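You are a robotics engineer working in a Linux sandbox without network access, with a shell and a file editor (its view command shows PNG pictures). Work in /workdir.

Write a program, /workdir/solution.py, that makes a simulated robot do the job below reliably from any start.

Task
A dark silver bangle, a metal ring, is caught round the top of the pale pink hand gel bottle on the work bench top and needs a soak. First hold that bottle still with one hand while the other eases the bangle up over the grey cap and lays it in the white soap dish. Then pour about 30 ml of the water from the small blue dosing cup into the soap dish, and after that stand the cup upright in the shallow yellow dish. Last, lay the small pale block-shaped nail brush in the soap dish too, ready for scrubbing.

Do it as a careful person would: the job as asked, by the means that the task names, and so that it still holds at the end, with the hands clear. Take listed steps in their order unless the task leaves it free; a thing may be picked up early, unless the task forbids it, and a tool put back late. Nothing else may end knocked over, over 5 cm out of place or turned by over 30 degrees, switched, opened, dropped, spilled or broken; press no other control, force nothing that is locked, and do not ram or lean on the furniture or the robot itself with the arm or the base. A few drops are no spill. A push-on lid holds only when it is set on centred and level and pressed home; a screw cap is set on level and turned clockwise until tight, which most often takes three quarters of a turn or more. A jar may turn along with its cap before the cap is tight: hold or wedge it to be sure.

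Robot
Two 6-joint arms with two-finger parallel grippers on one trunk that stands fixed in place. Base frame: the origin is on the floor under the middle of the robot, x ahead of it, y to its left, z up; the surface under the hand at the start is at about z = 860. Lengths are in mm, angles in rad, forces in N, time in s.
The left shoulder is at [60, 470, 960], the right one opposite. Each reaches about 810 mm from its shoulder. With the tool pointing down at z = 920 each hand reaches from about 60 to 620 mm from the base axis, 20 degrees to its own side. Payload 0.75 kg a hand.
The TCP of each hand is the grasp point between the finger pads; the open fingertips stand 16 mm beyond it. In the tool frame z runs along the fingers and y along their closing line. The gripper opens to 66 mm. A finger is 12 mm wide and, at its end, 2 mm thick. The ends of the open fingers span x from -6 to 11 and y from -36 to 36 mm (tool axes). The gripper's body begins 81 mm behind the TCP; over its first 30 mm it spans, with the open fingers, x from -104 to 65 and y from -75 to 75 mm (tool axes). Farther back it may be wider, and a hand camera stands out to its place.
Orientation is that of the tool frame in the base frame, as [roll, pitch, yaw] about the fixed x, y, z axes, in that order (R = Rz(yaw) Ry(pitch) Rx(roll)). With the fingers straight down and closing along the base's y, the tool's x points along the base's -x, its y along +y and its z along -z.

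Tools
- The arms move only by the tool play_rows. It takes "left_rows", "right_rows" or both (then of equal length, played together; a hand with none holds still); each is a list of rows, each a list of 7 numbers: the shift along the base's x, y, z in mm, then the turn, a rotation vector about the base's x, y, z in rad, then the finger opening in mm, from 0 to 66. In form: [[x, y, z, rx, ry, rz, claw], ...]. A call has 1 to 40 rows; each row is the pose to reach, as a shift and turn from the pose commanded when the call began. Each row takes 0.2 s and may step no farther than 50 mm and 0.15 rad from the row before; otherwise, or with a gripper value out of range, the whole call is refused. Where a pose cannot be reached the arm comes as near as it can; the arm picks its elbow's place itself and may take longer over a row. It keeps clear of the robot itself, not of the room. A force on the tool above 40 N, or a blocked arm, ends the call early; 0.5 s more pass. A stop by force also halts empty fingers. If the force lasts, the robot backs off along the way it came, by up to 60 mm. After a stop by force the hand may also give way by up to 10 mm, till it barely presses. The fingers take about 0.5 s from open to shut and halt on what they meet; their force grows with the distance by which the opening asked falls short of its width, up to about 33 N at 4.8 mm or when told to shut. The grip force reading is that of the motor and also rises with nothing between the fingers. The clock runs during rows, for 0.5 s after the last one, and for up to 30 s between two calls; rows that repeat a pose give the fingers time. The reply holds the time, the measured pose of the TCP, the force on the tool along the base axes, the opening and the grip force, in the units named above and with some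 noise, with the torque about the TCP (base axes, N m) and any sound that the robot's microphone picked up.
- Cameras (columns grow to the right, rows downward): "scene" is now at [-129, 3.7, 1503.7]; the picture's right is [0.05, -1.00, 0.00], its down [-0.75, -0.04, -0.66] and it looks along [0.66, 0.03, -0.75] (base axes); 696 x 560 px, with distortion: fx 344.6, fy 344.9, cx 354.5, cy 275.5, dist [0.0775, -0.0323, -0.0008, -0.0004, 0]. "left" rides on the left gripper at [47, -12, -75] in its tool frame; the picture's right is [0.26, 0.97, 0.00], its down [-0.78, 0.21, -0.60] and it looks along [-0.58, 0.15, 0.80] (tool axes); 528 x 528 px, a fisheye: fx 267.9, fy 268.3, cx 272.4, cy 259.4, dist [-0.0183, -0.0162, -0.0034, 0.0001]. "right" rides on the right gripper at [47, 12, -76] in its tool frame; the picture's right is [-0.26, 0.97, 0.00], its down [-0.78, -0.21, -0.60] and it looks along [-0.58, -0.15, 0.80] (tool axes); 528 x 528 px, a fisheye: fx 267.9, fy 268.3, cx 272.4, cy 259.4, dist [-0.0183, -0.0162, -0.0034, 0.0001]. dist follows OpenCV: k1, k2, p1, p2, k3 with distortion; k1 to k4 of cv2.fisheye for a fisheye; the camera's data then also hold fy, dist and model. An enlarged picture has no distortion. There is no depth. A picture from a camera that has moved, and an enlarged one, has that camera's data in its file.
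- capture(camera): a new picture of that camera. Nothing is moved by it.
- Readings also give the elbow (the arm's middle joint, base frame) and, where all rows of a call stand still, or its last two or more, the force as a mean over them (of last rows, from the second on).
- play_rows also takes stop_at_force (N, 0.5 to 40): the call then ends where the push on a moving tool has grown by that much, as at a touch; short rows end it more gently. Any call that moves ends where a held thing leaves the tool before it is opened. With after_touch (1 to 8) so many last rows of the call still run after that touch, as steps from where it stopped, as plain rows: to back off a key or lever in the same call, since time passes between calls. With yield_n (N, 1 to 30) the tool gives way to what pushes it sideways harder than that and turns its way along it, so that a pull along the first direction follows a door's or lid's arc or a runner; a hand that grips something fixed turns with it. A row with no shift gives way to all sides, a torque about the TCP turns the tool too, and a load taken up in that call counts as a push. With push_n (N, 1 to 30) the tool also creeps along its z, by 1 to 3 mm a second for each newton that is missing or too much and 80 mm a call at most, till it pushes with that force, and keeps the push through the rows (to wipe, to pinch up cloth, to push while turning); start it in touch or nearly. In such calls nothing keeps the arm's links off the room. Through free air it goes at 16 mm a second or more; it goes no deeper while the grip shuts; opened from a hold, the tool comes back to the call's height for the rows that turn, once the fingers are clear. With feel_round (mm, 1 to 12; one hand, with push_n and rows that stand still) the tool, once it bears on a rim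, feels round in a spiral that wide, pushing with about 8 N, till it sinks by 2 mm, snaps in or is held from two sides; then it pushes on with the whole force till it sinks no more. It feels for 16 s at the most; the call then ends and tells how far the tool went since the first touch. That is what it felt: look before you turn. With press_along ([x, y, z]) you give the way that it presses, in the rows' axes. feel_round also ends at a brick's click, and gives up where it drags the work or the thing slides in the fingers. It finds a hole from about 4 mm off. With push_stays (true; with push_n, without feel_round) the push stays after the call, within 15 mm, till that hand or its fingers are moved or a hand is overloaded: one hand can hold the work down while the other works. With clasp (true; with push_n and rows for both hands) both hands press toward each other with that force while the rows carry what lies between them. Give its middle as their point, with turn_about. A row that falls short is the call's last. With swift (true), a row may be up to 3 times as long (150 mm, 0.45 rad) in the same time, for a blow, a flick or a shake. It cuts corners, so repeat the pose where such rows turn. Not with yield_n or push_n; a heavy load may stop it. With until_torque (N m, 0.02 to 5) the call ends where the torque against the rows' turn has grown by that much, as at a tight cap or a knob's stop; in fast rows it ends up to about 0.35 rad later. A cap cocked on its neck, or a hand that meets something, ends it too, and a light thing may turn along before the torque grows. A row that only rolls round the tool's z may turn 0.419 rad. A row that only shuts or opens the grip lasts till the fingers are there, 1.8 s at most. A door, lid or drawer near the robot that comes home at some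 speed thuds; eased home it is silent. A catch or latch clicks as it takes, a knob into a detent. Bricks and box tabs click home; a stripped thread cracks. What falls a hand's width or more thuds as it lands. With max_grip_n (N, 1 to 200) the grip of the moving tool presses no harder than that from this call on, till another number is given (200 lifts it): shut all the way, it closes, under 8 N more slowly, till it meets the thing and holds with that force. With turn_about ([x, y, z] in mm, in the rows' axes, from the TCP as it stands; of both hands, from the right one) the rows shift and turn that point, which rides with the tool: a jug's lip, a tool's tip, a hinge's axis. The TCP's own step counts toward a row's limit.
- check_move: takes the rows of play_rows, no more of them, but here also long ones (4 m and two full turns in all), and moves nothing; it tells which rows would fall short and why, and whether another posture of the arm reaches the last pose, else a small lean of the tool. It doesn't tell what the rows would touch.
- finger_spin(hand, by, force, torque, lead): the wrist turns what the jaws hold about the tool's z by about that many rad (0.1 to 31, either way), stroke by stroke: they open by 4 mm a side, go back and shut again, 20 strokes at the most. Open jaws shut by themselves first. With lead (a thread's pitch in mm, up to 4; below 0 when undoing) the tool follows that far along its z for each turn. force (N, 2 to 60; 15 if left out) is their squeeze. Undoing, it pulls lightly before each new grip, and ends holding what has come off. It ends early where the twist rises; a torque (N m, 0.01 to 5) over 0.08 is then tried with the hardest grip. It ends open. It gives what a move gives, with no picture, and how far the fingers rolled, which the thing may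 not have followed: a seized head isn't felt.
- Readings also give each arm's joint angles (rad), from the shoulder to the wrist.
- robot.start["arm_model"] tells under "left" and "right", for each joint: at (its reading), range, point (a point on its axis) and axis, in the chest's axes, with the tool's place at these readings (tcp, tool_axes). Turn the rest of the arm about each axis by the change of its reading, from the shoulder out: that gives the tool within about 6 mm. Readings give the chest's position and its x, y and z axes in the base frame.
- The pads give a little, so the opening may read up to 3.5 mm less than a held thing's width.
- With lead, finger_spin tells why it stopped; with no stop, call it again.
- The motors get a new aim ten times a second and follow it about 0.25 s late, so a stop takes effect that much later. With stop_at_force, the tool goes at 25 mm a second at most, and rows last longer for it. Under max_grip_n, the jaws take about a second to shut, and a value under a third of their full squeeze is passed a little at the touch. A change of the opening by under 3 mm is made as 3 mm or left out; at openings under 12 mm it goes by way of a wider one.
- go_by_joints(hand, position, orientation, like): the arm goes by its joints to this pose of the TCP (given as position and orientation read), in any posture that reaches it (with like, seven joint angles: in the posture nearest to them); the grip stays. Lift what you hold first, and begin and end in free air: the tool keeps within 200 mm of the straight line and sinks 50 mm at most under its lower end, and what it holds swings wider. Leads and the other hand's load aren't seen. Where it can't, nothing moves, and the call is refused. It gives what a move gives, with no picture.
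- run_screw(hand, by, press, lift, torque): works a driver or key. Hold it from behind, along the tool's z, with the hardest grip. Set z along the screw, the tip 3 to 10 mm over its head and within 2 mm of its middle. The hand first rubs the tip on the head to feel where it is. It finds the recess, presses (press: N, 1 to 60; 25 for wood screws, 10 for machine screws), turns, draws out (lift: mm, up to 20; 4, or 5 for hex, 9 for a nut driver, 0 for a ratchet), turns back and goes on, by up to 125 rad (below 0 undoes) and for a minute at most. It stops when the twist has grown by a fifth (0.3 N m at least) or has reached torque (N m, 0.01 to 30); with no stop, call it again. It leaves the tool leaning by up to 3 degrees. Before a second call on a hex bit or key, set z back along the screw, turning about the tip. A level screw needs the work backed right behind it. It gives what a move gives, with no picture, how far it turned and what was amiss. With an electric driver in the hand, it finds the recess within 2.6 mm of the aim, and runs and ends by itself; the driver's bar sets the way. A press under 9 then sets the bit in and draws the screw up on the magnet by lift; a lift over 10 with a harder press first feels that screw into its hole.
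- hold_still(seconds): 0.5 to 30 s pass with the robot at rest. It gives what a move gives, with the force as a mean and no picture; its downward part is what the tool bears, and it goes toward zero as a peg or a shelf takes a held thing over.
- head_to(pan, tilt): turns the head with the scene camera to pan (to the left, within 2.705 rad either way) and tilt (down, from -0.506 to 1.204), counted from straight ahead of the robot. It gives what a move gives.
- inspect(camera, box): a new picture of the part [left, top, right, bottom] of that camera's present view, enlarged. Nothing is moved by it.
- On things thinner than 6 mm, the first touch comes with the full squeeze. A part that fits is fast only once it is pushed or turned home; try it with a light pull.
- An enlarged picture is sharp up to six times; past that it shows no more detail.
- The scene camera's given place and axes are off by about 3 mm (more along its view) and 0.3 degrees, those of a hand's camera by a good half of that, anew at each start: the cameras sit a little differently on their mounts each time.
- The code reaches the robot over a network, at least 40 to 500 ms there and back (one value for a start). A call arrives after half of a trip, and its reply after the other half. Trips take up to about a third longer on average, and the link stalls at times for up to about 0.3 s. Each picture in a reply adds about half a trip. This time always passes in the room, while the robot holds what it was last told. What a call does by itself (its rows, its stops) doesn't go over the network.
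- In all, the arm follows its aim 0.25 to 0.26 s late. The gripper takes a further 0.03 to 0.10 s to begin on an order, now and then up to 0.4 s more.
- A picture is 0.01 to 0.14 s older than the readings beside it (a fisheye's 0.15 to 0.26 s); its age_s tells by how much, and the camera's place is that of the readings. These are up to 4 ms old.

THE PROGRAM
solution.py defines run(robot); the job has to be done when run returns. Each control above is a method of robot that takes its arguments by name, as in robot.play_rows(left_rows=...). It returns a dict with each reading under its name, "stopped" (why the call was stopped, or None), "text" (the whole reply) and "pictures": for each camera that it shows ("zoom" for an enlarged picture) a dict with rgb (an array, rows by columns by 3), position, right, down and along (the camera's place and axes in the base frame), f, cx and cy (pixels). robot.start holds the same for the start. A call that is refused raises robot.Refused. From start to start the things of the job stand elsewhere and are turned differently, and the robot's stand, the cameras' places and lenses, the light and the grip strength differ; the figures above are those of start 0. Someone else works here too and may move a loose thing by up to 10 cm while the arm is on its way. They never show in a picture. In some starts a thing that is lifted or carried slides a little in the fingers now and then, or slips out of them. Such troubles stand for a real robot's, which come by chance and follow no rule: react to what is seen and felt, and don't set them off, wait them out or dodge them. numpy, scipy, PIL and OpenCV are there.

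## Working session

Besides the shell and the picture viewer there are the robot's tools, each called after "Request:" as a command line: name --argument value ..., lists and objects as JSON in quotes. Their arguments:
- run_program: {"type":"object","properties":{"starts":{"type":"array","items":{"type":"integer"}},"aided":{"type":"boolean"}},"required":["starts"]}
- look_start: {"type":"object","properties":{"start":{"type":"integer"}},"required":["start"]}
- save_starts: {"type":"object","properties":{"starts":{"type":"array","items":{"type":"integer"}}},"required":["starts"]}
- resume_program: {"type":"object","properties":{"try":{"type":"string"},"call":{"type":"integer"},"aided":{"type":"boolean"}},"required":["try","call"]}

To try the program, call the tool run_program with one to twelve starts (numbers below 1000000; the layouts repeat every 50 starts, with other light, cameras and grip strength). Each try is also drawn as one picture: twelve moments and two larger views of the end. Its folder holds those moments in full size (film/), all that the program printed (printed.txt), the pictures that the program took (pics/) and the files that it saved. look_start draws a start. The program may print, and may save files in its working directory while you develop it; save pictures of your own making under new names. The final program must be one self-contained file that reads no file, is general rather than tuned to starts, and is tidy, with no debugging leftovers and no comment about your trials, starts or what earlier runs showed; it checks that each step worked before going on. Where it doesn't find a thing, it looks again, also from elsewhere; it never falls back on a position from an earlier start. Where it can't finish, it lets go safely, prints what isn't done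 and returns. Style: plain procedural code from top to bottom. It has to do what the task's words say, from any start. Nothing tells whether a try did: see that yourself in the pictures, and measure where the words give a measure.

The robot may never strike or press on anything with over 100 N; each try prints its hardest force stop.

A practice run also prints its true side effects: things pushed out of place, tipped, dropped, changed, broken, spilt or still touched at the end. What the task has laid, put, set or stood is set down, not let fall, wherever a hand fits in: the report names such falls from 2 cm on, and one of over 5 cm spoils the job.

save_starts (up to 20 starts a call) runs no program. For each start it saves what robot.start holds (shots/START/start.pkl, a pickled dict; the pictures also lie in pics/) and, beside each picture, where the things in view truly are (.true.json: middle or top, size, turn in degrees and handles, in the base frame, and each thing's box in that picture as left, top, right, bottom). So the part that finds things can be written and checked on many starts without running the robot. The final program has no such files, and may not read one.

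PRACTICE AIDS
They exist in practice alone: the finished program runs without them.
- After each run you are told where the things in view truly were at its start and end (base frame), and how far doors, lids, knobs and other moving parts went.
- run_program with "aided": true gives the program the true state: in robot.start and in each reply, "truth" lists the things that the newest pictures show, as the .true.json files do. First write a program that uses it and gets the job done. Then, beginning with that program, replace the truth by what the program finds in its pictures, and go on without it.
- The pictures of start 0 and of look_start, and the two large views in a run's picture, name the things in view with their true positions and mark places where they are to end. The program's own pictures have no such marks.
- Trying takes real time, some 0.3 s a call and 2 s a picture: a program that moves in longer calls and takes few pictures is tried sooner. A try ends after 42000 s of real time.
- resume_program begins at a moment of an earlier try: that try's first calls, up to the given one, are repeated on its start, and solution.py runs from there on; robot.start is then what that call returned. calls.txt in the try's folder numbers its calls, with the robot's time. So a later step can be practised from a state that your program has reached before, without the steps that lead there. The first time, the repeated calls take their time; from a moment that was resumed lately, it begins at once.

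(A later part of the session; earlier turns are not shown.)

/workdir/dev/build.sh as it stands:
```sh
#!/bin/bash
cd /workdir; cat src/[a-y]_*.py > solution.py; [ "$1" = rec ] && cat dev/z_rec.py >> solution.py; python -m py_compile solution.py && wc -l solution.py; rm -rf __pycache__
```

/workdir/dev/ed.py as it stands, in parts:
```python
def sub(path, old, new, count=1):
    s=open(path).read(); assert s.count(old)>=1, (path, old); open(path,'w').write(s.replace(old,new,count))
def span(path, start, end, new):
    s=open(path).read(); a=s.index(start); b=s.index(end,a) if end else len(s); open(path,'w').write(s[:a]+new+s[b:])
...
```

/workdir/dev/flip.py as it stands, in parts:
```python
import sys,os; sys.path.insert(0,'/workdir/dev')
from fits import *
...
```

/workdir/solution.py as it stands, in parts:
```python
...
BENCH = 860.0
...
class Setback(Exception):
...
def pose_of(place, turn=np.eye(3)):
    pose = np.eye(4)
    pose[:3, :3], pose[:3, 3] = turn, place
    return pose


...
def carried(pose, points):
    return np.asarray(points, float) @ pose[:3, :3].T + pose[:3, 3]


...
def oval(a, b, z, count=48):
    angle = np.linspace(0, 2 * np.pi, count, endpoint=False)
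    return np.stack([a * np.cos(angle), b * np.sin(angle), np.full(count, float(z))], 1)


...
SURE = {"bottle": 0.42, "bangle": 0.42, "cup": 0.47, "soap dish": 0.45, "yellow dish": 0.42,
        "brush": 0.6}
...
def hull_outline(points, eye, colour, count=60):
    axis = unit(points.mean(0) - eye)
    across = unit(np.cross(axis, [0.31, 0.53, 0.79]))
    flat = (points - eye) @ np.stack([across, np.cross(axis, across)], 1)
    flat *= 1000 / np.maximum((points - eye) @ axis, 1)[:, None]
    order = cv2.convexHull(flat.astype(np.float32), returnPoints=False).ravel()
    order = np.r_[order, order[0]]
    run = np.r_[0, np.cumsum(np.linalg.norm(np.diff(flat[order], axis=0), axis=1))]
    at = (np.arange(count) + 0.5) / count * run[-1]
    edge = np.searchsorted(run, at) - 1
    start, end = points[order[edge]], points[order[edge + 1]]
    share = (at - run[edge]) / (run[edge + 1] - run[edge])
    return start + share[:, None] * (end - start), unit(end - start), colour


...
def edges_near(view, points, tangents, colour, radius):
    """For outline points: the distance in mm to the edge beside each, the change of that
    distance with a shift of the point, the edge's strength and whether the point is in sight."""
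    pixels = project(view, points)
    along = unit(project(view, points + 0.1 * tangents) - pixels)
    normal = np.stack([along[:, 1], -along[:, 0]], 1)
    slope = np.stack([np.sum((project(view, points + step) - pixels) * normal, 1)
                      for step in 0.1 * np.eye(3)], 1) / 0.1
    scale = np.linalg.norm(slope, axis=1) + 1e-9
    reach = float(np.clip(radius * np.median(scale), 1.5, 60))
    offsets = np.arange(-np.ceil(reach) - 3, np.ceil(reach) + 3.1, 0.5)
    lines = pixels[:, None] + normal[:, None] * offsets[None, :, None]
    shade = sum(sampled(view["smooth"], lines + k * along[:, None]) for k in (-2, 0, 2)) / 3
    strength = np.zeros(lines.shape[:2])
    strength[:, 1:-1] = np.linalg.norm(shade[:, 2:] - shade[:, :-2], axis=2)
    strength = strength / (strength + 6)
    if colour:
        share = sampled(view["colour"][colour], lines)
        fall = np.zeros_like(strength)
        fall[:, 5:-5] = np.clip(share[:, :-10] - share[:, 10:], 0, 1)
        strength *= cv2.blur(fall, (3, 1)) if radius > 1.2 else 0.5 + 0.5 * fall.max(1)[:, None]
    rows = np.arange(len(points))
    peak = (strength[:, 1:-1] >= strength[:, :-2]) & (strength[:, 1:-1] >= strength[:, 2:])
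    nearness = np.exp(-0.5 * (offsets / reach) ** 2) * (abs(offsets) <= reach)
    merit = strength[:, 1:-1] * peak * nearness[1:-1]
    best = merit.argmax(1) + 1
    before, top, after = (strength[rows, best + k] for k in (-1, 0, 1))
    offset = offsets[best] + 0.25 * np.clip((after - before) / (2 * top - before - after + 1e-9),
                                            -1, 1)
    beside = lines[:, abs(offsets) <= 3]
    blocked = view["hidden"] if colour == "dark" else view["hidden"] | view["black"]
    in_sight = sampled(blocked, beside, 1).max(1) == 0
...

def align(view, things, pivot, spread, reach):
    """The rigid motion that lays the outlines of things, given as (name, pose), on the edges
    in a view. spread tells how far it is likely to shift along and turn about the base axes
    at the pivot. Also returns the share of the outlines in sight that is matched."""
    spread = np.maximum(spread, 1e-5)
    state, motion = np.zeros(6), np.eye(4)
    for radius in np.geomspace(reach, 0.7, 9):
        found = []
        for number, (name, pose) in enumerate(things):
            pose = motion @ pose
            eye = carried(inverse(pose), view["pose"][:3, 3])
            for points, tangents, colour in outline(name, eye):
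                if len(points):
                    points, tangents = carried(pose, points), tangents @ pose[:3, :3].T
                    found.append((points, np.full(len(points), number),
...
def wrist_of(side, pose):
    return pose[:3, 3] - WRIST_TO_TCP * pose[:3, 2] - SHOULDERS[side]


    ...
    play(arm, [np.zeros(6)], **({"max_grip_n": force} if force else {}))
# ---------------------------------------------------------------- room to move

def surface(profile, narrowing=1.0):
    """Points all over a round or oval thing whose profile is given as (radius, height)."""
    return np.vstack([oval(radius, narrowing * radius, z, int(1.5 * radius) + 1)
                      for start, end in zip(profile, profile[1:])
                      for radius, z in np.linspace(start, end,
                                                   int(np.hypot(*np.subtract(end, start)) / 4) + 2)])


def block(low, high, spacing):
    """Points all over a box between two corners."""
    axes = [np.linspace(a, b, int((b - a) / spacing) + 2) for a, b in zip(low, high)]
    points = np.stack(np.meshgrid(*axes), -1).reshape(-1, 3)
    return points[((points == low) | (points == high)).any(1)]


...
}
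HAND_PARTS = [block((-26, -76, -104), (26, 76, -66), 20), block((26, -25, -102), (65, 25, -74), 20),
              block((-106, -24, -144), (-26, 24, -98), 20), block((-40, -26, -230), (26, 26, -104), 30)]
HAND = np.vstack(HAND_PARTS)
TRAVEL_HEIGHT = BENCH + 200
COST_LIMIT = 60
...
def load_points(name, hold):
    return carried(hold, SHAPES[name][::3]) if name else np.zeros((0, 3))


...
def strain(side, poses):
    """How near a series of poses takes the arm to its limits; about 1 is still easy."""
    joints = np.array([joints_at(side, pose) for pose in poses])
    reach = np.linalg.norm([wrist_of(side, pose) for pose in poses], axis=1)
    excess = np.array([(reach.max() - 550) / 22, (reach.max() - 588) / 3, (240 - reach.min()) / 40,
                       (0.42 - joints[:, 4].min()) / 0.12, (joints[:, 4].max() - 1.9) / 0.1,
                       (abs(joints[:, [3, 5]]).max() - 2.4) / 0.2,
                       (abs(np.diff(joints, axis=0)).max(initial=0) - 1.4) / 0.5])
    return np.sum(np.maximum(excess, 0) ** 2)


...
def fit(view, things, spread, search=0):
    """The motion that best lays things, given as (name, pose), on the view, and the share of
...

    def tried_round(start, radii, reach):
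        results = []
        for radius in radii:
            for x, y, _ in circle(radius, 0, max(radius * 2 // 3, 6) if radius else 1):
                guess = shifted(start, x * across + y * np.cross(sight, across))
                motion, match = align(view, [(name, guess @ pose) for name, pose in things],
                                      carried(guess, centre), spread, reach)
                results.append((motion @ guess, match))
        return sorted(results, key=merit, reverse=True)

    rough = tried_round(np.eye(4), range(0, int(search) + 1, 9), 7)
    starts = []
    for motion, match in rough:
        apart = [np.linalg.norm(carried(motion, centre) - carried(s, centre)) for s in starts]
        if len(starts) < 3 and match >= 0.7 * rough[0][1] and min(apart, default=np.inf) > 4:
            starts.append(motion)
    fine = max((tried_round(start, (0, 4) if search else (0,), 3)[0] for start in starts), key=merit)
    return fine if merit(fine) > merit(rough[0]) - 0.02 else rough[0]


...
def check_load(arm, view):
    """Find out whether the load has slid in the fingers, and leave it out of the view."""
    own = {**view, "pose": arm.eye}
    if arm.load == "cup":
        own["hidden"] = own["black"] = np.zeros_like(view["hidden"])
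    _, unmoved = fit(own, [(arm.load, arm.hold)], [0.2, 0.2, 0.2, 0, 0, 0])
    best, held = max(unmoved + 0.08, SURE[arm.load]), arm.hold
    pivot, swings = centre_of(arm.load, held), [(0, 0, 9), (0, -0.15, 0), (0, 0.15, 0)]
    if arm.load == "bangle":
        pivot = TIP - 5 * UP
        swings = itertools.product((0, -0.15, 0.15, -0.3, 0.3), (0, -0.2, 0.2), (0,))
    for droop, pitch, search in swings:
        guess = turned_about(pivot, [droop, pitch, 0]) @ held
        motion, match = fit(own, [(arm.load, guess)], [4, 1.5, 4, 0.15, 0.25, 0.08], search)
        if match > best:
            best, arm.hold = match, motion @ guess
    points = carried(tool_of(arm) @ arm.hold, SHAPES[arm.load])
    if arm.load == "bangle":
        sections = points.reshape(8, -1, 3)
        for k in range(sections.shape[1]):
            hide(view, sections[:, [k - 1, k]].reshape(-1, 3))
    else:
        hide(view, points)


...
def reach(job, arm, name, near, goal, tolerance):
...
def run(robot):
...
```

```bash
cd /workdir; cat -n src/f_*.py
```

```text
     1	
     2	
     3	# ---------------------------------------------------------------- taking and putting
     4	
     5	def degrees(*values):
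     6	    return np.radians(np.arange(*values))
     7	
     8	
     9	def approach(job, arm, name, near):
    10	    """Bring the hand to a pose near a thing, looking at the thing on the way and there."""
    11	    rise(job, arm)
    12	    travel(arm, lookout(job, arm, name, near))
    13	    look(job, arm, name)
    14	    move(arm, near, 20 if arm.load == "cup" else 30, 2)
    15	    look(job, arm, name)
    16	
    17	
    18	def reach(job, arm, name, near, goal, tolerance):
    19	    approach(job, arm, name, near)
    20	    if gap(near, goal) > 60:
    21	        near = between(near, goal, 0.38)
    22	        move(arm, near, 15, 2)
    23	        look(job, arm, name)
    24	    settle(arm, near, np.add(tolerance, (1, 1, 6)))
    25	    move(arm, goal, 15)
    26	    settle(arm, goal, tolerance)
    27	
    28	
    29	def grip(arm, name, force, widths):
    30	    set_claw(arm, 0, force)
    31	    if not widths[0] < arm.width < widths[1]:
    32	        raise Setback(f"the {arm.side} hand has not got hold of the {name}")
    33	
    34	
    35	def take(job, arm, name, force, widths):
    36	    grip(arm, name, force, widths)
    37	    arm.load, arm.hold = name, inverse(tool_of(arm)) @ job.things.pop(name)
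    38	    job.lifted.add(name)
    39	
    40	
    41	def release(job, arm, opening, back):
    42	    if arm.load:
    43	        job.things[arm.load], arm.load = tool_of(arm) @ arm.hold, None
    44	        set_claw(arm, arm.width + 4.5)
    45	    set_claw(arm, min(opening, OPEN))
    46	    move(arm, backed(tool_of(arm), back), 20, 0)
    47	
    48	
    49	def dish_height(points, margin):
    50	    """The height of the soap dish under points in its frame, its wall thickened by a margin."""
    51	    outward = np.hypot(points[..., 0] / 54, points[..., 1] / 41.5) + margin / 48
    52	    return np.interp(outward, [0.74, 0.86, 1, 1.08 + margin / 24, 1.1 + margin / 24],
    53	                     [SOAP_FLOOR, 17, SOAP_HEIGHT, SOAP_HEIGHT, 0])
    54	
    55	
    56	def layings(job, side, start, name, hold, opening):
    57	    """Ways down into the soap dish and out again; they cost by what the load has left to drop."""
    58	    dish, centre = job.things["soap dish"], centre_of(name, hold)
    59	    load, fingers = load_points(name, hold) - centre, finger_points(opening) - centre
    60	    floor = IN_DISH["bangle"] + RING_TUBE + 2 if name == "brush" else SOAP_FLOOR
    61	    shifts = np.array([[x, y, 0] for x in range(-12, 13, 4) for y in (-4, 0, 4)], float)
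    62	    outward = bearing(dish[:3, 3] - SHOULDERS[side])
    63	    options = []
    64	    for azimuth, lean, roll in itertools.product(outward + degrees(-60, 61, 15), degrees(0, 50, 8),
    65	                                                 degrees(-180, 180, 30)):
    66	        turn = tool_turn(azimuth, lean, roll)
    67	        if abs((turn @ hold[:3, :3])[2, 2]) < 0.55:
    68	            continue
    69	        under, beside = (shifts[:, None] + points @ turn.T @ dish[:3, :3]
    70	                         for points in (load, fingers))
    71	        heights = np.maximum((np.maximum(dish_height(under, 1), floor) - under[..., 2]).max(1),
    72	                             (dish_height(beside, 4) + 1 - beside[..., 2]).max(1))
    73	        best = np.argmin(heights + 0.15 * np.linalg.norm(shifts, axis=1))
    74	        goal = pose_of(carried(dish, shifts[best] + heights[best] * UP) - turn @ centre, turn)
    75	        near = shifted(goal, (SOAP_HEIGHT + 10 - heights[best] - under[best, :, 2].min()) * UP)
    76	        options.append((((heights[best] - floor) / 9) ** 2 + effort(start, near),
    77	                        [near, between(near, goal, 0.5), goal, backed(goal, 25), backed(goal, 50)]))
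    78	    return options
    79	
    80	
    81	def lay_in_soap_dish(job, arm):
    82	    opening = arm.width + 9
    83	
    84	    def plan():
    85	        options = layings(job, arm.side, tool_of(arm), arm.load, arm.hold, opening)
    86	        return cheapest(job, arm, options, opening, ("soap dish", "bangle"))
    87	
    88	    rise(job, arm)
    89	    approach(job, arm, "soap dish", plan()[0])
    90	    near, _, goal, *_ = plan()
    91	    if effort(tool_of(arm), near) > 0.2:
    92	        move(arm, near, 20)
    93	        look(job, arm, "soap dish")
    94	    move(arm, goal, 12)
    95	    settle(arm, goal, 3.5, 1)
    96	    release(job, arm, opening, 50)
    97	
    98	
    99	def handiest(job, name, grasps):
   100	    """The hand and the grasp that best suit both taking a thing and laying it in the soap dish.
   101	    Each kind of grasp is given as the opening, the thing's width and its options."""
   102	    best = (2 * COST_LIMIT, None)
   103	    for arm in (job.left, job.right):
   104	        room, ranking, limit = room_for(job, arm, (name,)), [], min(best[0], COST_LIMIT)
   105	        for opening, width, options in grasps:
   106	            cost, poses = best_of(job, arm.side, room, options, finger_points(opening), limit)
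   107	            if poses:
   108	                ranking.append((cost, poses, opening, width))
   109	                limit = min(limit, cost + 8)
   110	        room = room_for(job, arm, ("soap dish", "bangle", name))
   111	        for cost, poses, opening, width in sorted(ranking, key=lambda entry: entry[0])[:4]:
   112	            if cost + 3 < best[0]:
   113	                hold = inverse(poses[-1]) @ job.things[name]
   114	                ends = np.vstack([finger_points(width + 9), load_points(name, hold)])
   115	                options = layings(job, arm.side, poses[0], name, hold, width + 9)
   116	                cost += best_of(job, arm.side, room, options, ends, best[0])[0]
   117	                if cost < best[0]:
   118	                    best = (cost, (arm, poses[0], poses[-1], opening, width))
   119	    if best[1] is None:
   120	        raise Setback(f"neither hand finds a free way to the {name}")
   121	    return best[1]
   122	
   123	
   124	# ---------------------------------------------------------------- the bangle
   125	
   126	def hold_bottle(job):
   127	    arm, options = job.right, []
   128	    for azimuth, lean in itertools.product(degrees(10, 121, 10), degrees(56, 73, 4)):
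   129	        grasp = pose_of(job.things["bottle"][:3, 3] + 55 * UP, tool_turn(azimuth, lean))
   130	        options.append((((azimuth - 1.2) / 0.5) ** 2, way(backed(grasp, 75), grasp)))
   131	    near, *_, grasp = cheapest(job, arm, options, OPEN, ("bottle", "bangle"))
   132	    arm.claw = OPEN
   133	    reach(job, arm, "bottle", near, grasp, (5, 2, 5))
   134	    grip(arm, "bottle", 15, (50, 63))
   135	    job.holder = arm
   136	
   137	
   138	def let_go_of_bottle(job):
   139	    if job.holder:
   140	        arm, job.holder = job.holder, None
   141	        release(job, arm, OPEN, 55)
   142	
   143	
   144	def pinch_at(ring, azimuth, lean, roll):
   145	    """The pose in which the fingertips enclose the bangle's near side."""
   146	    frame = turned(np.cross(UP, ring[:3, 2]) * np.sign(ring[2, 2]))
   147	    pose = pose_of(ring[:3, 3] - RING_RADIUS * frame @ heading(azimuth),
   148	                   frame @ tool_turn(azimuth, lean, roll))
   149	    return pose @ pose_of([0, 0, 5.3] - TIP)
   150	
   151	
   152	def ease_off_bottle(job):
   153	    arm, ring, options = job.left, job.things["bangle"], []
   154	    outward = bearing(ring[:3, 3] - SHOULDERS[arm.side])
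   155	    for offset, lean, roll, steeper in itertools.product(degrees(-40, 41, 10), degrees(54, 79, 4),
   156	                                                         (np.pi / 2, -np.pi / 2), (0, 0.08)):
   157	        pinch = pinch_at(ring, outward + offset, lean, roll)
   158	        forward = heading(outward + offset)
   159	        top = shifted(turned_about(ring[:3, 3], steeper * np.cross(forward, UP)) @ pinch,
   160	                      56 * UP - 1.5 * forward)
   161	        options.append((((lean - 0.94) / 0.15) ** 2 + offset ** 2 + (roll < 0) + 10 * steeper,
   162	                        [backed(pinch, 35), pinch, top]))
   163	    near, pinch, top = cheapest(job, arm, options, 24, ("bottle", "bangle"))
   164	    arm.claw = 24
   165	    approach(job, arm, "bangle", near)
   166	    move(arm, backed(pinch, 8), 12)
   167	    look(job, arm, "bangle")
   168	    move(arm, pinch, 8)
   169	    settle(arm, pinch, (3, 3, 1.5))
   170	    take(job, arm, "bangle", 25, (4, 12))
   171	    move(arm, top, 8)
   172	
   173	
   174	def pick_up_bangle(job):
   175	    """Take the bangle where it lies flat, with one finger inside it."""
   176	    grasps = []
   177	    for lean, roll in itertools.product(degrees(0, 21, 10), (np.pi / 2, -np.pi / 2)):
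   178	        pinches = [shifted(pinch_at(job.things["bangle"], azimuth, lean, roll), 2.5 * UP)
   179	                   for azimuth in degrees(0, 360, 20)]
   180	        grasps.append((26, 2 * RING_TUBE, [(0, way(shifted(p, 35 * UP), p)) for p in pinches]))
   181	    arm, near, pinch, arm.claw, _ = handiest(job, "bangle", grasps)
   182	    reach(job, arm, "bangle", near, pinch, (4, 3, 1.5))
   183	    take(job, arm, "bangle", 25, (4, 12))
   184	
   185	
   186	def carrier(job):
   187	    return job.left if job.left.load else job.right if job.right.load else None
   188	
   189	
   190	def soak_bangle(job):
   191	    survey(job, "bottle", "soap dish", "bangle")
   192	    if not carrier(job) and not lies_in(job, "bangle", "soap dish", 30):
   193	        if on_bottle(job):
   194	            if not job.holder:
   195	                hold_bottle(job)
   196	            ease_off_bottle(job)
   197	        else:
   198	            let_go_of_bottle(job)
   199	            survey(job, "bangle")
   200	            pick_up_bangle(job)
   201	    if carrier(job):
   202	        lay_in_soap_dish(job, carrier(job))
   203	    let_go_of_bottle(job)
   204	    survey(job, "soap dish", "bangle")
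   205	    if not lies_in(job, "bangle", "soap dish", 30):
   206	        raise Setback("the bangle does not lie in the soap dish")
   207	    job.laid.add("bangle")
   208	
   209	
   210	# ---------------------------------------------------------------- the cup
   211	
   212	def take_cup(job):
   213	    """The farther off the soap dish is, the flatter the hand lies."""
   214	    arm, cup, options = job.left, job.things["cup"], []
   215	    outward = bearing(cup[:3, 3] - SHOULDERS[arm.side])
   216	    far = np.linalg.norm(job.things["soap dish"][:3, 3] - SHOULDERS[arm.side])
   217	    wish = np.interp(far, [600, 700], [0.9, 1.0])
   218	    for offset, lean in itertools.product(degrees(-70, 71, 10), degrees(45, 58, 3)):
   219	        grasp = pose_of(cup[:3, 3] + 38 * UP, tool_turn(outward + offset, lean))
   220	        options.append((offset ** 2 + ((lean - wish) / 0.1) ** 2, way(backed(grasp, 75), grasp)))
   221	    near, *_, grasp = cheapest(job, arm, options, OPEN, ("cup",))
   222	    arm.claw = OPEN
   223	    reach(job, arm, "cup", near, grasp, (4, 3, 4))
   224	    take(job, arm, "cup", 12, (40, 55))
   225	    move(arm, shifted(tool_of(arm), 30 * UP), 10)
   226	    check_load(arm, hand_view(arm))
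   227	
   228	
   229	def rolled(pose, angle):
   230	    return pose @ pose_of(np.zeros(3), turned(angle * UP))
   231	
   232	
   233	def roll_that_leaves(arm, tool, sense, water):
   234	    """How far the tool must roll for the cup to keep so many ml."""
   235	    rolls = sense * np.linspace(2.6, 0, 53)
   236	    cups = [rolled(tool, roll) @ arm.hold for roll in rolls]
   237	    kept = np.maximum.accumulate([water_under(cup, lip_of(cup)[2]) for cup in cups])
   238	    return np.interp(water, kept, rolls)
   239	
   240	
   241	def pouring(job, arm, keep):
   242	    """The poses from the full cup over the soap dish to the one that keeps so many ml.
   243	    The cup is best dipped forward a little, so that the water leaves it far from the finger."""
   244	    dish, ends, options = job.things["soap dish"], end_points(arm, arm.width), []
   245	    outward = bearing(dish[:3, 3] - SHOULDERS[arm.side])
   246	    for sense, dip in itertools.product((-1, 1), degrees(-4, 9, 4) * (job.water < 65)):
   247	        start = pose_of(np.zeros(3), turned([0, dip, 0]) @ cup_turn(arm, 0))
   248	        first, last = (roll_that_leaves(arm, start, sense, ml) for ml in (job.water, keep))
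   249	        tools = [rolled(start, roll) for roll in np.linspace(0, last, 6)]
   250	        cup = rolled(start, (first + last) / 2) @ arm.hold
   251	        landing = (lip_of(cup) + 8 * cup[:3, 2]) * [1, 1, 0]
   252	        height = SOAP_HEIGHT + 12 - min(carried(tool, ends)[:, 2].min() for tool in tools)
   253	        for offset in degrees(-70, 71, 10):
   254	            turn = turned((outward + offset) * UP)
   255	            frame = pose_of(dish[:3, 3] + height * UP - turn @ landing, turn)
   256	            cost = offset ** 2 + ((0.14 - dip) / 0.12) ** 2 + effort(tool_of(arm), frame @ start)
   257	            options.append((cost, [frame @ tool for tool in tools]))
   258	    return cheapest(job, arm, options, arm.width, ("soap dish",))
   259	
   260	
   261	def pour(job, arm, amount):
   262	    """Water runs over the rim ever more slowly, so the cup is tipped for a few ml more."""
   263	    keep = max(job.water - amount - min(2.6 + 0.17 * amount, 5.0), 0.3)
   264	    approach(job, arm, "soap dish", pouring(job, arm, keep)[0])
   265	    start, onward, *_ = pouring(job, arm, keep)
   266	    settle(arm, start, 4)
   267	    tool = tool_of(arm)
   268	    sense = np.sign(turn_of(inverse(start) @ onward)[2])
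   269	    first, last = (roll_that_leaves(arm, tool, sense, ml) for ml in (job.water + 6, keep))
   270	    job.measured = False
   271	    try:
   272	        move(arm, rolled(tool, first), 30, 0)
   273	        move(arm, rolled(tool, last), 12, 10)
   274	    finally:
   275	        move(arm, tool, 35, 0)
   276	
   277	
   278	def measure_held_water(job, arm):
   279	    """Show the cup to the scene camera, tipped a little toward it."""
   280	    rise(job, arm)
   281	    tip = turned(np.clip((62 - job.water) / 50, 0, 0.35) * np.array([-0.3, -1, 0]))
   282	    options = [(rising / 100, way(tool_of(arm), pose_of([290, 150, TRAVEL_HEIGHT + rising],
   283	                                                        tip @ cup_turn(arm, -1.5)), 8))
   284	               for rising in (0, 40, 80, 120)]
   285	    travel(arm, cheapest(job, arm, options, arm.width)[-1])
   286	    cup = tool_of(arm) @ arm.hold
   287	    zoom = zoom_on(job, scene_view(job), centre_of("cup", cup))
   288	    motion, match = fit(zoom, [("cup", cup)], [10, 10, 6, 0.06, 0.06, 0.06], 27)
   289	    if match < SURE["cup"]:
   290	        raise Setback("the cup is not seen in the hand")
   291	    job.water, job.measured = water_seen(zoom, motion @ cup), True
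   292	
   293	
   294	def measure_standing_water(job, scene):
   295	    cup = job.things["cup"]
   296	    zoom = zoom_on(job, scene, centre_of("cup", cup))
   297	    water = water_seen(zoom, fit(zoom, [("cup", cup)], standing("cup"))[0] @ cup)
   298	    if water < DOSE / 2:
   299	        raise Setback("too little water is seen in the cup")
   300	    job.filled = job.water = water
   301	
   302	
   303	def pour_water(job):
   304	    arm = job.left
   305	    if not arm.load:
   306	        scene = survey(job, "cup", "soap dish")
   307	        if job.filled is None:
   308	            measure_standing_water(job, scene)
   309	        take_cup(job)
   310	    for pours_left in (3, 2, 1, 0):
   311	        if not job.measured:
   312	            measure_held_water(job, arm)
   313	        missing = DOSE - (job.filled - job.water)
   314	        if missing < 3 or job.water < 3:
   315	            return
   316	        if pours_left:
   317	            pour(job, arm, missing)
   318	    raise Setback("too little water has come out of the cup")
   319	
   320	
   321	def standings(job, arm):
   322	    """Ways to stand the held cup in the middle of the yellow dish and to draw the hand back."""
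   323	    dish, options = job.things["yellow dish"], []
   324	    outward = bearing(dish[:3, 3] - SHOULDERS[arm.side])
   325	    for offset in degrees(-80, 81, 10):
   326	        turn = cup_turn(arm, outward + offset)
   327	        goal = pose_of(dish[:3, 3] + (YELLOW_FLOOR + 0.5) * UP - turn @ arm.hold[:3, 3], turn)
   328	        near = shifted(goal, 35 * UP)
   329	        options.append((offset ** 2 + effort(tool_of(arm), near), [near, goal, backed(goal, 55)]))
   330	    return cheapest(job, arm, options, OPEN, ("yellow dish",))
   331	
   332	
   333	def stand_cup(job):
   334	    arm = job.left
   335	    if not arm.load:
   336	        survey(job, "cup", "yellow dish")
   337	        if lies_in(job, "cup", "yellow dish", 22):
   338	            return
   339	        take_cup(job)
   340	    approach(job, arm, "yellow dish", standings(job, arm)[0])
   341	    near, goal, _ = standings(job, arm)
   342	    if effort(tool_of(arm), near) > 0.2:
   343	        move(arm, near, 20)
   344	        look(job, arm, "yellow dish")
   345	    move(arm, goal, 10)
   346	    settle(arm, goal, 3.5, 1)
   347	    release(job, arm, arm.width + 16, 55)
   348	    survey(job, "cup", "yellow dish")
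   349	    if not lies_in(job, "cup", "yellow dish", 22):
   350	        raise Setback("the cup does not stand in the yellow dish")
   351	
   352	
   353	# ---------------------------------------------------------------- the brush
   354	
   355	def take_brush(job):
   356	    """Take the brush's wooden back by its long sides or, where those are hemmed in, by its ends."""
   357	    brush, grasps = job.things["brush"], []
   358	    lowest = BENCH + (0.5 if brush[2, 2] > 0 else 3)
   359	    for quarter, lean in itertools.product((0, 2, 1, 3), degrees(-48, 49, 12)):
   360	        width, options = BRUSH_SIZE[1 - quarter % 2], []
   361	        for skew, sideways in itertools.product(degrees(-24, 25, 8), degrees(-15, 16, 5)):
   362	            azimuth = bearing(brush[:, 0]) + quarter * np.pi / 2 + skew
   363	            turn = turned(sideways * heading(azimuth)) @ tool_turn(azimuth, lean)
   364	            grasp = pose_of(brush[:3, 3] - turn @ TIP, turn)
   365	            grasp[2, 3] += lowest - carried(grasp, finger_points(width + 8))[:, 2].min()
   366	            cost = 2 * (quarter % 2) + (sideways * width / 2.9) ** 2 + (skew * width / 3.6) ** 2
   367	            options += [(cost + (lean / 0.5) ** 2, [backed(grasp, 35), grasp]),
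   368	                        (cost + (lean / 0.5) ** 2 + 0.5, [shifted(grasp, 35 * UP), grasp])]
   369	        grasps.append((min(width + 18, OPEN), width, options))
   370	    arm, near, grasp, arm.claw, width = handiest(job, "brush", grasps)
   371	    reach(job, arm, "brush", near, grasp, (5, 3, 2.5))
   372	    take(job, arm, "brush", 15, (width - 8, width + 6))
   373	    move(arm, near, 15)
   374	    check_load(arm, hand_view(arm))
   375	
   376	
   377	def lay_brush(job):
   378	    survey(job, "soap dish", "brush")
   379	    if not carrier(job) and not lies_in(job, "brush", "soap dish", 35):
   380	        take_brush(job)
   381	    if carrier(job):
   382	        lay_in_soap_dish(job, carrier(job))
   383	        survey(job, "soap dish", "brush")
   384	    if not lies_in(job, "brush", "soap dish", 35):
   385	        raise Setback("the brush does not lie in the soap dish")
   386	
   387	
   388	# ---------------------------------------------------------------- the job
   389	
   390	STEPS = [("laying the bangle in the soap dish", soak_bangle),
   391	         ("pouring the water", pour_water),
   392	         ("standing the cup in the yellow dish", stand_cup),
   393	         ("laying the brush in the soap dish", lay_brush)]
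   394	
   395	
   396	def step_back(job):
   397	    """Draw empty hands out from among the things, and look at the bench again."""
   398	    for arm in (job.left, job.right):
   399	        if not arm.load and arm is not job.holder and tool_of(arm)[2, 3] < BENCH + 150:
   400	            release(job, arm, max(arm.claw, arm.width + 12), 45)
   401	    survey(job)
   402	
   403	
   404	def managed(job, step):
   405	    for job.attempt in range(5):
   406	        try:
   407	            if job.attempt:
   408	                step_back(job)
   409	            step(job)
   410	            return True
   411	        except (Setback, job.robot.Refused) as trouble:
   412	            print(f"Setback: {trouble}")
   413	    return False
   414	
   415	
   416	def give_up(job):
   417	    """Set a load down on a free part of the bench, and take the hands away."""
   418	    arm = carrier(job)
   419	    if arm:
   420	        rise(job, arm)
   421	        check_load(arm, hand_view(arm))
   422	        options = []
   423	        for x, y in itertools.product(range(260, 500, 40), range(-300, 301, 40)):
   424	            outward = bearing([x, y, 0] - SHOULDERS[arm.side])
   425	            turn = turned((outward - bearing(tool_of(arm)[:3, 2])) * UP) @ tool_of(arm)[:3, :3]
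   426	            goal = pose_of([x, y, BENCH + 2 - (load_points(arm.load, arm.hold) @ turn.T)[:, 2].min()], turn)
   427	            options.append((gap(goal, tool_of(arm)) / 200,
   428	                            way(pose_of([x, y, TRAVEL_HEIGHT], turn), goal)))
   429	        above, *_, goal = cheapest(job, arm, options, OPEN)
   430	        travel(arm, above)
   431	        move(arm, goal, 12)
   432	        release(job, arm, arm.width + 16, 55)
   433	    let_go_of_bottle(job)
   434	    for arm in (job.left, job.right):
   435	        park(job, arm)
   436	
   437	
   438	def run(robot):
   439	    job = SimpleNamespace(robot=robot, left=new_arm(robot, "left"), right=new_arm(robot, "right"),
   440	                          things={}, clutter=cKDTree(np.zeros((1, 3))), holder=None, lifted=set(),
   441	                          laid=set(), filled=None, water=None, measured=True, attempt=0)
   442	    robot.head_to(pan=0.05, tilt=0.85)
   443	    for number, (_, step) in enumerate(STEPS):
   444	        if not managed(job, step):
   445	            managed(job, give_up)
   446	            print("Not done:", "; ".join(what for what, _ in STEPS[number:]))
   447	            return
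   448	    print(f"Done, with {job.filled - job.water:.0f} ml poured.")
```

```bash
cd /workdir; cat dev/ed.py; cat > /tmp/tidy.py <<'EOF'
import sys; sys.path.insert(0,'/workdir/dev')
from ed import *
sub(D, '''    return np.vstack([oval(radius, narrowing * radius, z, int(1.5 * radius) + 1)
                      for start, end in zip(profile, profile[1:])
                      for radius, z in np.linspace(start, end,
                                                   int(np.hypot(*np.subtract(end, start)) / 4) + 2)])
''', '''    levels = [np.linspace(start, end, int(np.hypot(*np.subtract(end, start)) / 4) + 2)
              for start, end in zip(profile, profile[1:])]
    return np.vstack([oval(radius, narrowing * radius, z, int(1.5 * radius) + 1)
                      for radius, z in np.vstack(levels)])
''')
sub(D, '''HAND_PARTS = [block((-26, -76, -104), (26, 76, -66), 20), block((26, -25, -102), (65, 25, -74), 20),
              block((-106, -24, -144), (-26, 24, -98), 20), block((-40, -26, -230), (26, 26, -104), 30)]
HAND = np.vstack(HAND_PARTS)
''', '''HAND = np.vstack([block((-26, -76, -104), (26, 76, -66), 20),
                  block((26, -25, -102), (65, 25, -74), 20),
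                  block((-106, -24, -144), (-26, 24, -98), 20),
                  block((-40, -26, -230), (26, 26, -104), 30)])
''')
sub(D, '# ---------------------------------------------------------------- room to move', '\n\n# ---------------------------------------------------------------- room to move')
sub(D, '''    reach = np.linalg.norm([wrist_of(side, pose) for pose in poses], axis=1)
    excess = np.array([(reach.max() - 550) / 22, (reach.max() - 588) / 3, (240 - reach.min()) / 40,
''', '''    span = np.linalg.norm([wrist_of(side, pose) for pose in poses], axis=1)
    excess = np.array([(span.max() - 550) / 22, (span.max() - 588) / 3, (240 - span.min()) / 40,
''')
sub(L, '''    fine = max((tried_round(start, (0, 4) if search else (0,), 3)[0] for start in starts), key=merit)
''', '''    radii = (0, 4) if search else (0,)
    fine = max((tried_round(start, radii, 3)[0] for start in starts), key=merit)
''')
sub(L, '''    def tried_round(start, radii, reach):''', '''    def tried_round(start, radii, scope):''')
sub(L, '''carried(guess, centre), spread, reach)''', '''carried(guess, centre), spread, scope)''')
sub(L, '''    _, unmoved = fit(own, [(arm.load, arm.hold)], [0.2, 0.2, 0.2, 0, 0, 0])
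    best, held = max(unmoved + 0.08, SURE[arm.load]), arm.hold
''', '''    _, as_before = fit(own, [(arm.load, arm.hold)], [0.2, 0.2, 0.2, 0, 0, 0])
    best, held = max(as_before + 0.08, SURE[arm.load]), arm.hold
''')
sub(T, '''            goal = pose_of([x, y, BENCH + 2 - (load_points(arm.load, arm.hold) @ turn.T)[:, 2].min()], turn)
''', '''            lowest = (load_points(arm.load, arm.hold) @ turn.T)[:, 2].min()
            goal = pose_of([x, y, BENCH + 2 - lowest], turn)
''')
sub(B, '''    run = np.r_[0, np.cumsum(np.linalg.norm(np.diff(flat[order], axis=0), axis=1))]
    at = (np.arange(count) + 0.5) / count * run[-1]
    edge = np.searchsorted(run, at) - 1
''', '''    path = np.r_[0, np.cumsum(np.linalg.norm(np.diff(flat[order], axis=0), axis=1))]
    at = (np.arange(count) + 0.5) / count * path[-1]
    edge = np.searchsorted(path, at) - 1
''')
sub(B, '''(at - run[edge]) / (run[edge + 1] - run[edge])''', '''(at - path[edge]) / (path[edge + 1] - path[edge])''')
sub(B, '''    reach = float(np.clip(radius * np.median(scale), 1.5, 60))
    offsets = np.arange(-np.ceil(reach) - 3, np.ceil(reach) + 3.1, 0.5)
''', '''    scope = float(np.clip(radius * np.median(scale), 1.5, 60))
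    offsets = np.arange(-np.ceil(scope) - 3, np.ceil(scope) + 3.1, 0.5)
''')
sub(B, '''np.exp(-0.5 * (offsets / reach) ** 2) * (abs(offsets) <= reach)''', '''np.exp(-0.5 * (offsets / scope) ** 2) * (abs(offsets) <= scope)''')
sub(B, '''def align(view, things, pivot, spread, reach):''', '''def align(view, things, pivot, spread, scope):''')
sub(B, '''np.geomspace(reach, 0.7, 9)''', '''np.geomspace(scope, 0.7, 9)''')
EOF
python /tmp/tidy.py; grep -n HAND_PARTS -r dev/*.py src; dev/build.sh; awk 'length>100{print FILENAME": "FNR}' solution.py; python -m pyflakes solution.py 2>&1 | head; python -m pycodestyle --max-line-length=100 solution.py 2>&1 | head; cat dev/z_rec.py; nproc
```

```text
def sub(path, old, new, count=1):
    s=open(path).read(); assert s.count(old)>=1, (path, old); open(path,'w').write(s.replace(old,new,count))
def span(path, start, end, new):
    s=open(path).read(); a=s.index(start); b=s.index(end,a) if end else len(s); open(path,'w').write(s[:a]+new+s[b:])
A,B,C,D,L,T=['/workdir/src/'+n+'.py' for n in('a_geom','b_see','c_arm','d_plan','e_look','f_task')]
1513 solution.py
python3.13: No module named pyflakes
python3.13: No module named pycodestyle


# ======================= development recorder (not part of the final program)
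import sys, pickle, time, traceback
REC = SimpleNamespace(lines=[], fits=[], t=0.0, calls=0, truth=[], job=None, quiet=None)
np.set_printoptions(suppress=True, linewidth=200, precision=1)
def _phase():
    f = sys._getframe(); n = []
    while f and f.f_code.co_name != 'managed': n.append(f.f_code.co_name); f = f.f_back
    return '/'.join(x for x in n[::-1] if not x.startswith(('_', '<')) and x not in ('approach', 'reach', 'play', 'move'))
def _note(*a): REC.lines.append('%5.1f #%d ' % (REC.t, REC.calls) + ' '.join(map(str, a)))
def _wrap():
    g = globals(); o = {k: g[k] for k in ('fit', 'look', 'move', 'set_claw', 'water_seen', 'check_load', 'cheapest', 'handiest', 'run', 'survey', 'seen_in_soap_dish')}
    def _keep(view, things, spread, search, m, s, tail=''):
        pic = {k: v for k, v in view.items() if k in ('position', 'right', 'down', 'along', 'f', 'fy', 'cx', 'cy', 'dist', 'model', 'pose')}
        REC.fits.append(dict(pic=pic, rgb=view['rgb'], read=getattr(REC, 'read', None), hidden=view['hidden'].copy(), things=list(things), spread=spread, search=search, motion=m, match=s, phase=_phase() + tail, t=REC.t))
    def _fit(view, things, spread, search=0):
        m, s = o['fit'](view, things, spread, search); c = centre_of(*things[0])
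        if REC.quiet is not None: REC.quiet.append(s); return m, s
        _note('FIT', len(REC.fits), _phase(), things[0][0], 'match %.2f' % s, 'd', carried(m, c) - c, 'rot', np.degrees(turn_of(m)), 'search %d' % search)
        _keep(view, things, spread, search, m, s)
        return m, s
    def _look(job, arm, name):
        REC.read = arm.read
        o['look'](job, arm, name); e = influence(arm.side, arm.read) @ arm.error; _note('   err', arm.side[0], e[:3], np.degrees(e[3:]), 'joints', np.degrees(arm.error[:6]), 'cart', arm.error[6:9])
    def _move(arm, goal, speed=30.0, rest=1):
        o['move'](arm, goal, speed, rest); t = tool_of(arm)
        _note('move', _phase(), arm.side[0], 'to', goal[:3, 3] - BENCH * UP, 'miss(tool)', carried(inverse(goal), t[:3, 3]), '%.1fdeg' % np.degrees(np.linalg.norm(step_between(goal, t)[3:])), 'w %.1f' % arm.width, 'F', REC.force)
    def _set_claw(arm, opening, force=None):
        o['set_claw'](arm, opening, force); _note('CLAW', _phase(), arm.side[0], '%.1f' % opening, force, '-> %.1f' % arm.width, 'grip', REC.grip)
    def _water_seen(view, cup):
        w = o['water_seen'](view, cup); _note('WATER %.1f' % w, 'tilt %.1f' % np.degrees(tilt_of(cup))); return w
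    def _cheapest(job, arm, options, width, touched=(), limit=COST_LIMIT):
        c, poses = best_of(job, arm.side, room_for(job, arm, touched), options, end_points(arm, width)); p = poses[-1]
        _note('plan', _phase(), arm.side[0], 'cost %.1f az %.0f lean %.0f reach %.0f' % (c, np.degrees(bearing(p[:, 2])), np.degrees(np.arccos(-p[2, 2])), max(np.linalg.norm(wrist_of(arm.side, q)) for q in poses)))
        if c > limit: raise Setback("no free way")
        return poses
    def _handiest(job, name, grasps):
        r = o['handiest'](job, name, grasps); p = r[2]
        _note('plan', _phase(), r[0].side[0], 'width %.0f az %.0f lean %.0f' % (r[4], np.degrees(bearing(p[:, 2])), np.degrees(np.arccos(-p[2, 2])))); return r
    def _check_load(arm, view):
        h = arm.hold; REC.quiet = []; hid = view['hidden'].copy()
        try: o['check_load'](arm, view)
        finally: q, REC.quiet = REC.quiet, None
        c = centre_of(arm.load, arm.hold)
        _note('HOLD', len(REC.fits), _phase(), arm.load, 'matches', '%.2f>%.2f' % (q[0], max(q[1:])), 'kept' if h is arm.hold else 'd %s rot %s' % (c - centre_of(arm.load, h), np.degrees(turn_of(arm.hold @ inverse(h)))), 'w %.1f' % arm.width)
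        _keep({**view, 'pose': arm.eye, 'hidden': hid}, [(arm.load, h)], None, 0, arm.hold @ inverse(h), max(q), '/check_load')
    def _survey(job, *needed):
        REC.job = job; s = o['survey'](job, *needed)
        _note('THINGS', {n: (p[:3, 3] - BENCH * UP).round().astype(int).tolist() for n, p in job.things.items()})
        if not job.holder: REC.clutter = job.clutter.data.astype(np.int16)
        return s
    def _seen_in_soap_dish(job, scene, name):
        p = o['seen_in_soap_dish'](job, scene, name); _note('INDISH', name, p is not None); return p
    class _Robot:
        def __init__(self, robot): self.robot, self.start, self.Refused = robot, robot.start, robot.Refused
        def __getattr__(self, name):
            def _call(**k):
                r = getattr(self.robot, name)(**k); REC.calls += 1; REC.t = r.get('time', REC.t)
                for h in ('left', 'right'):
                    if h + '_rows' in k: REC.force, REC.grip = np.array(r[h + '_contact_force']), r[h + '_grip_force']
                if r.get('stopped'): _note('STOPPED', r['stopped'])
                for line in r.get('text', '').splitlines():
                    if any(w in line.lower() for w in ('sound', 'heard', 'thud', 'click', 'short')): _note('TEXT', line[:200])
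                if r.get('truth'): REC.truth.append((REC.t, REC.calls, r['truth']))
                return r
            return _call
    def _print(*a): _note('PRINT', *a); __import__('builtins').print('%.0f' % REC.t, *a)
    def _run(robot):
        try: o['run'](_Robot(robot))
        except Exception: _print(traceback.format_exc())
        finally:
            open('log.txt', 'w').write('\n'.join(REC.lines) + '\n')
            for f in REC.fits: f['rgb'] = cv2.imencode('.png', f['rgb'], [cv2.IMWRITE_PNG_COMPRESSION, 1])[1]; f['hidden'] = cv2.imencode('.png', f['hidden'])[1]
            pickle.dump(dict(fits=REC.fits, truth=REC.truth, clutter=getattr(REC, 'clutter', None)), open('rec.pkl', 'wb'))
    g.update(_ROBOT=_Robot, fit=_fit, look=_look, move=_move, set_claw=_set_claw, water_seen=_water_seen, cheapest=_cheapest, handiest=_handiest, check_load=_check_load, run=_run, survey=_survey, print=_print, seen_in_soap_dish=_seen_in_soap_dish)
_wrap()
2
```

```bash
cd /workdir; cat dev/mock.py; cat dev/inject.py
```

```text
import sys; sys.path.insert(0,'/workdir/dev')
import lib, collections
from lib import *
L=pickle.load(open('/workdir/dev/layouts.pkl','rb'))
def clutter_pts(th):
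    pts={}
    for t in th:
        if 'size' not in t or t['name'] in NAMES.values() or t['name'].endswith(' cap') or t['centre'][2]<850 or t['centre'][2]>1050: continue
        s=np.array(t['size'])/2
        if t['name']=='measuring jug':
            c=np.array(t['centre']); h=np.array(t['handles'][0]); d=unit((h-c)*[1,1,0])
            p=np.vstack([surface([(60,0),(60,145)])+[c[0],c[1],860]]+[np.linspace(c*[1,1,0]+r*d+890*UP,c*[1,1,0]+r*d+995*UP,12) for r in(70,80,90)])
        else: p=carried(pose_of(t['centre'],turned(np.radians(t['yaw'])*UP)),block(-s,s,10))
        pts[t['name'],tuple(t['centre'])]=p
    return np.vstack(list(pts.values()))
class Refused(Exception): pass
def trial(i,verbose=False,change=None):
    P,th=L[i]; P={k:v.copy() for k,v in P.items()}
    if change: change(P)
    st=pickle.load(open(f'/workdir/shots/{i}/start.pkl','rb')); cl=cKDTree(clutter_pts(th))
    tool={h:read_pose(st,h) for h in('left','right')}; width={'left':66,'right':66}; S=SimpleNamespace(t=0,job=None,notes=[],worst=collections.defaultdict(lambda:(1e9,'')))
    def phase():
        f=sys._getframe(); n=[]
        while f: n.append(f.f_code.co_name); f=f.f_back
        return '/'.join(x for x in n[::-1] if x not in('<module>','trial','run','managed','move','play','play_rows','phase','low','<lambda>','main','mapstar','worker','_bootstrap','_launch','__init__','_Popen','start','_repopulate_pool_static','_repopulate_pool','Pool','pick','cheapest'))
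    def low(key,v):
        if v<S.worst[key][0]: S.worst[key]=(v,phase())
    def play_rows(left_rows=None,right_rows=None,max_grip_n=None):
        h='left' if left_rows else 'right'; rows=np.array(left_rows or right_rows); arm=getattr(S.job,h); base=tool[h]
        d=np.diff(np.vstack([np.zeros(6),rows[:,:6]]),axis=0)
        assert len(rows)<=40 and np.linalg.norm(d[:,:3],axis=1).max()<=50 and np.linalg.norm(d[:,3:],axis=1).max()<=0.15
        S.t+=0.2*len(rows)+0.8; o='right' if h=='left' else 'left'
        trees={n:cKDTree(carried(p,SHAPES[n])) for n,p in S.job.things.items()}; ot=cKDTree(carried(tool[o],np.vstack([HAND,finger_points(width[o])])))
        q0=joints_at(h,base)
        for r in rows:
            p=stepped(base,r[:6]); q=joints_at(h,p); body=carried(p,HAND); fing=carried(p,np.vstack([finger_points(max(width[h],0)),load_points(arm.load,arm.hold)]))
            low('-reach',-np.linalg.norm(wrist_of(h,p))); low('bend',np.degrees(q[4])); low('-bend',-np.degrees(q[4])); low('-dq',-np.degrees(abs(q-q0).max())); q0=q
            low('-twist',-np.degrees(abs(q[[3,5]]).max()))
            low('bench',body[:,2].min()-BENCH); low('clutter',cl.query(np.vstack([body,fing]),distance_upper_bound=80)[0].min()); low('hands',ot.query(np.vstack([body,fing]),distance_upper_bound=80)[0].min())
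            for n,t in trees.items():
                low('body',t.query(body,distance_upper_bound=60)[0].min())
                ph=phase(); ok=(n in('bottle','bangle') and any(k in ph for k in('hold_bottle','ease_off','let_go_of'))) or (n in('soap dish','bangle','brush') and 'lay_in' in ph) or (n=='cup' and('take_cup' in ph or 'stand_cup/release' in ph)) or (n=='yellow dish' and 'stand_cup' in ph) or(n=='brush' and 'take_brush' in ph) or (n=='soap dish' and 'pour' in ph) or 'pick_up' in ph
                if not ok: low('ends',t.query(fing,distance_upper_bound=60)[0].min())
            if arm.load=='cup' and phase().split('/')[-1]!='pour': low('-cuptilt',-np.degrees(tilt_of(p@arm.hold)))
        tool[h]=p; arm.slack=np.zeros(6)
        if rows[-1,6]==0:
            if not arm.load and S.job.holder is not arm:
                n=min(trees,key=lambda n:np.linalg.norm(centre_of(n,S.job.things[n])-p[:3,3])+(0 if n!='soap dish' else 100)); width[h]={'bottle':57,'bangle':7,'cup':47,'brush':getattr(S,'width',22)}[n]
        else: width[h]=rows[-1,6]
        r={'stopped':None,h+'_width':width[h],h+'_position':p[:3,3],h+'_orientation':Rotation.from_matrix(p[:3,:3]).as_euler('xyz')}
        return r
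    robot=SimpleNamespace(start=st,play_rows=play_rows,head_to=lambda **k:None,Refused=Refused)
    def survey(job,*needed):
        S.job=job
        if not job.things: job.things.update(P); job.filled=job.water=44.3
        for arm in(job.left,job.right):
            if arm is not job.holder: lib.park(job,arm)
        job.clutter=cl
        for n in('bangle','brush'):
            if n in job.things and n in job.lifted and n not in job.laid:
                S.notes.append('%s drop %.0f tilt %.0f'%(n,job.things[n][2,3]-BENCH-IN_DISH[n],np.degrees(tilt_of(job.things[n])))); job.laid.add(n)
                job.things[n]=shifted(job.things['soap dish'],IN_DISH[n]*UP)
    lib.survey=survey; lib.friction_at=lambda *a:np.zeros(6)
    def look(job,arm,name):
        S.t+=0.9; s=carried(inverse(tool_of(arm)@arm.eye),centre_of(name,job.things[name])); low('-offaxis',-np.degrees(angle_between(s,UP)))
    lib.look=look; lib.check_load=lambda *a:None; lib.hand_view=lambda a:None; lib.zoom_on=lambda *a:None; lib.scene_view=lambda *a:None
    lib.fit=lambda *a:(np.eye(4),1); lib.water_seen=lambda *a:14.3
    def cheapest_(job,arm,options,width,touched=(),limit=COST_LIMIT):
        c,poses=best_of(job,arm.side,room_for(job,arm,touched),options,end_points(arm,width)); ph=phase().replace('/cheapest_','')
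        if -c<S.worst['-cost'][0] and 'rise' not in ph: S.worst['-cost']=(-c,ph)
        if verbose:
            p=poses[-1]; print('   %-60s %s cost %.1f az %.0f lean %.0f at %s'%(ph,arm.side[0],c,np.degrees(bearing(p[:,2])),np.degrees(np.arccos(-p[2,2])),(p[:3,3]-BENCH*UP).round(0)),'q',np.degrees(joints_at(arm.side,p)).round(0))
        if c>limit: raise Setback('no way '+ph)
        return poses
    def handiest_(job,name,grasps):
        t=time.time(); r=HANDIEST(job,name,grasps); S.width=r[4]-1; S.notes.append('[%s w%.0f lean %.0f %.1fs]'%(r[0].side[0],r[4],np.degrees(np.arccos(-r[2][2,2])),time.time()-t)); return r
    lib.cheapest=cheapest_; lib.handiest=handiest_; out=[]; lib.print=lambda *a:out.append(' '.join(map(str,a)))
    lib.run(robot)
    return i,S.t,S.notes,dict(S.worst),out
HANDIEST=lib.handiest
LIM={'-reach':-590,'bend':12,'-bend':-122,'-dq':-35,'-twist':-170,'bench':16,'clutter':18,'hands':12,'body':11,'ends':9,'-cuptilt':-24,'-cost':-12,'-offaxis':-56}
def show(r,all=False):
    i,t,notes,w,out=r; print(i,'t %.0f'%t,*notes,*[o for o in out if not o.startswith('Done')],*['\n      %s %.0f %s'%(k,*v) for k,v in w.items() if all or v[0]<LIM[k]])
if __name__=='__main__':
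    if len(sys.argv)==2: show(trial(int(sys.argv[1]),True),True)
    else:
        from multiprocessing import Pool
        for r in Pool(2).imap(trial,list(map(int,sys.argv[1:])) or range(50)): show(r)
# usage: inject.py "{layout: kind}"  -> solution.py with recorder and fault harness
import sys,os,pickle
plan=eval(sys.argv[1]); L=pickle.load(open('/workdir/dev/layouts.pkl','rb'))
os.system('/workdir/dev/build.sh rec')
open('/workdir/solution.py','a').write(open('/workdir/dev/z_inject.py').read().replace('__PLAN__',repr(plan)).replace('__DISHES__',repr({i:[float(v) for v in L[i][0]['soap dish'][:2,3]] for i in plan})))
```

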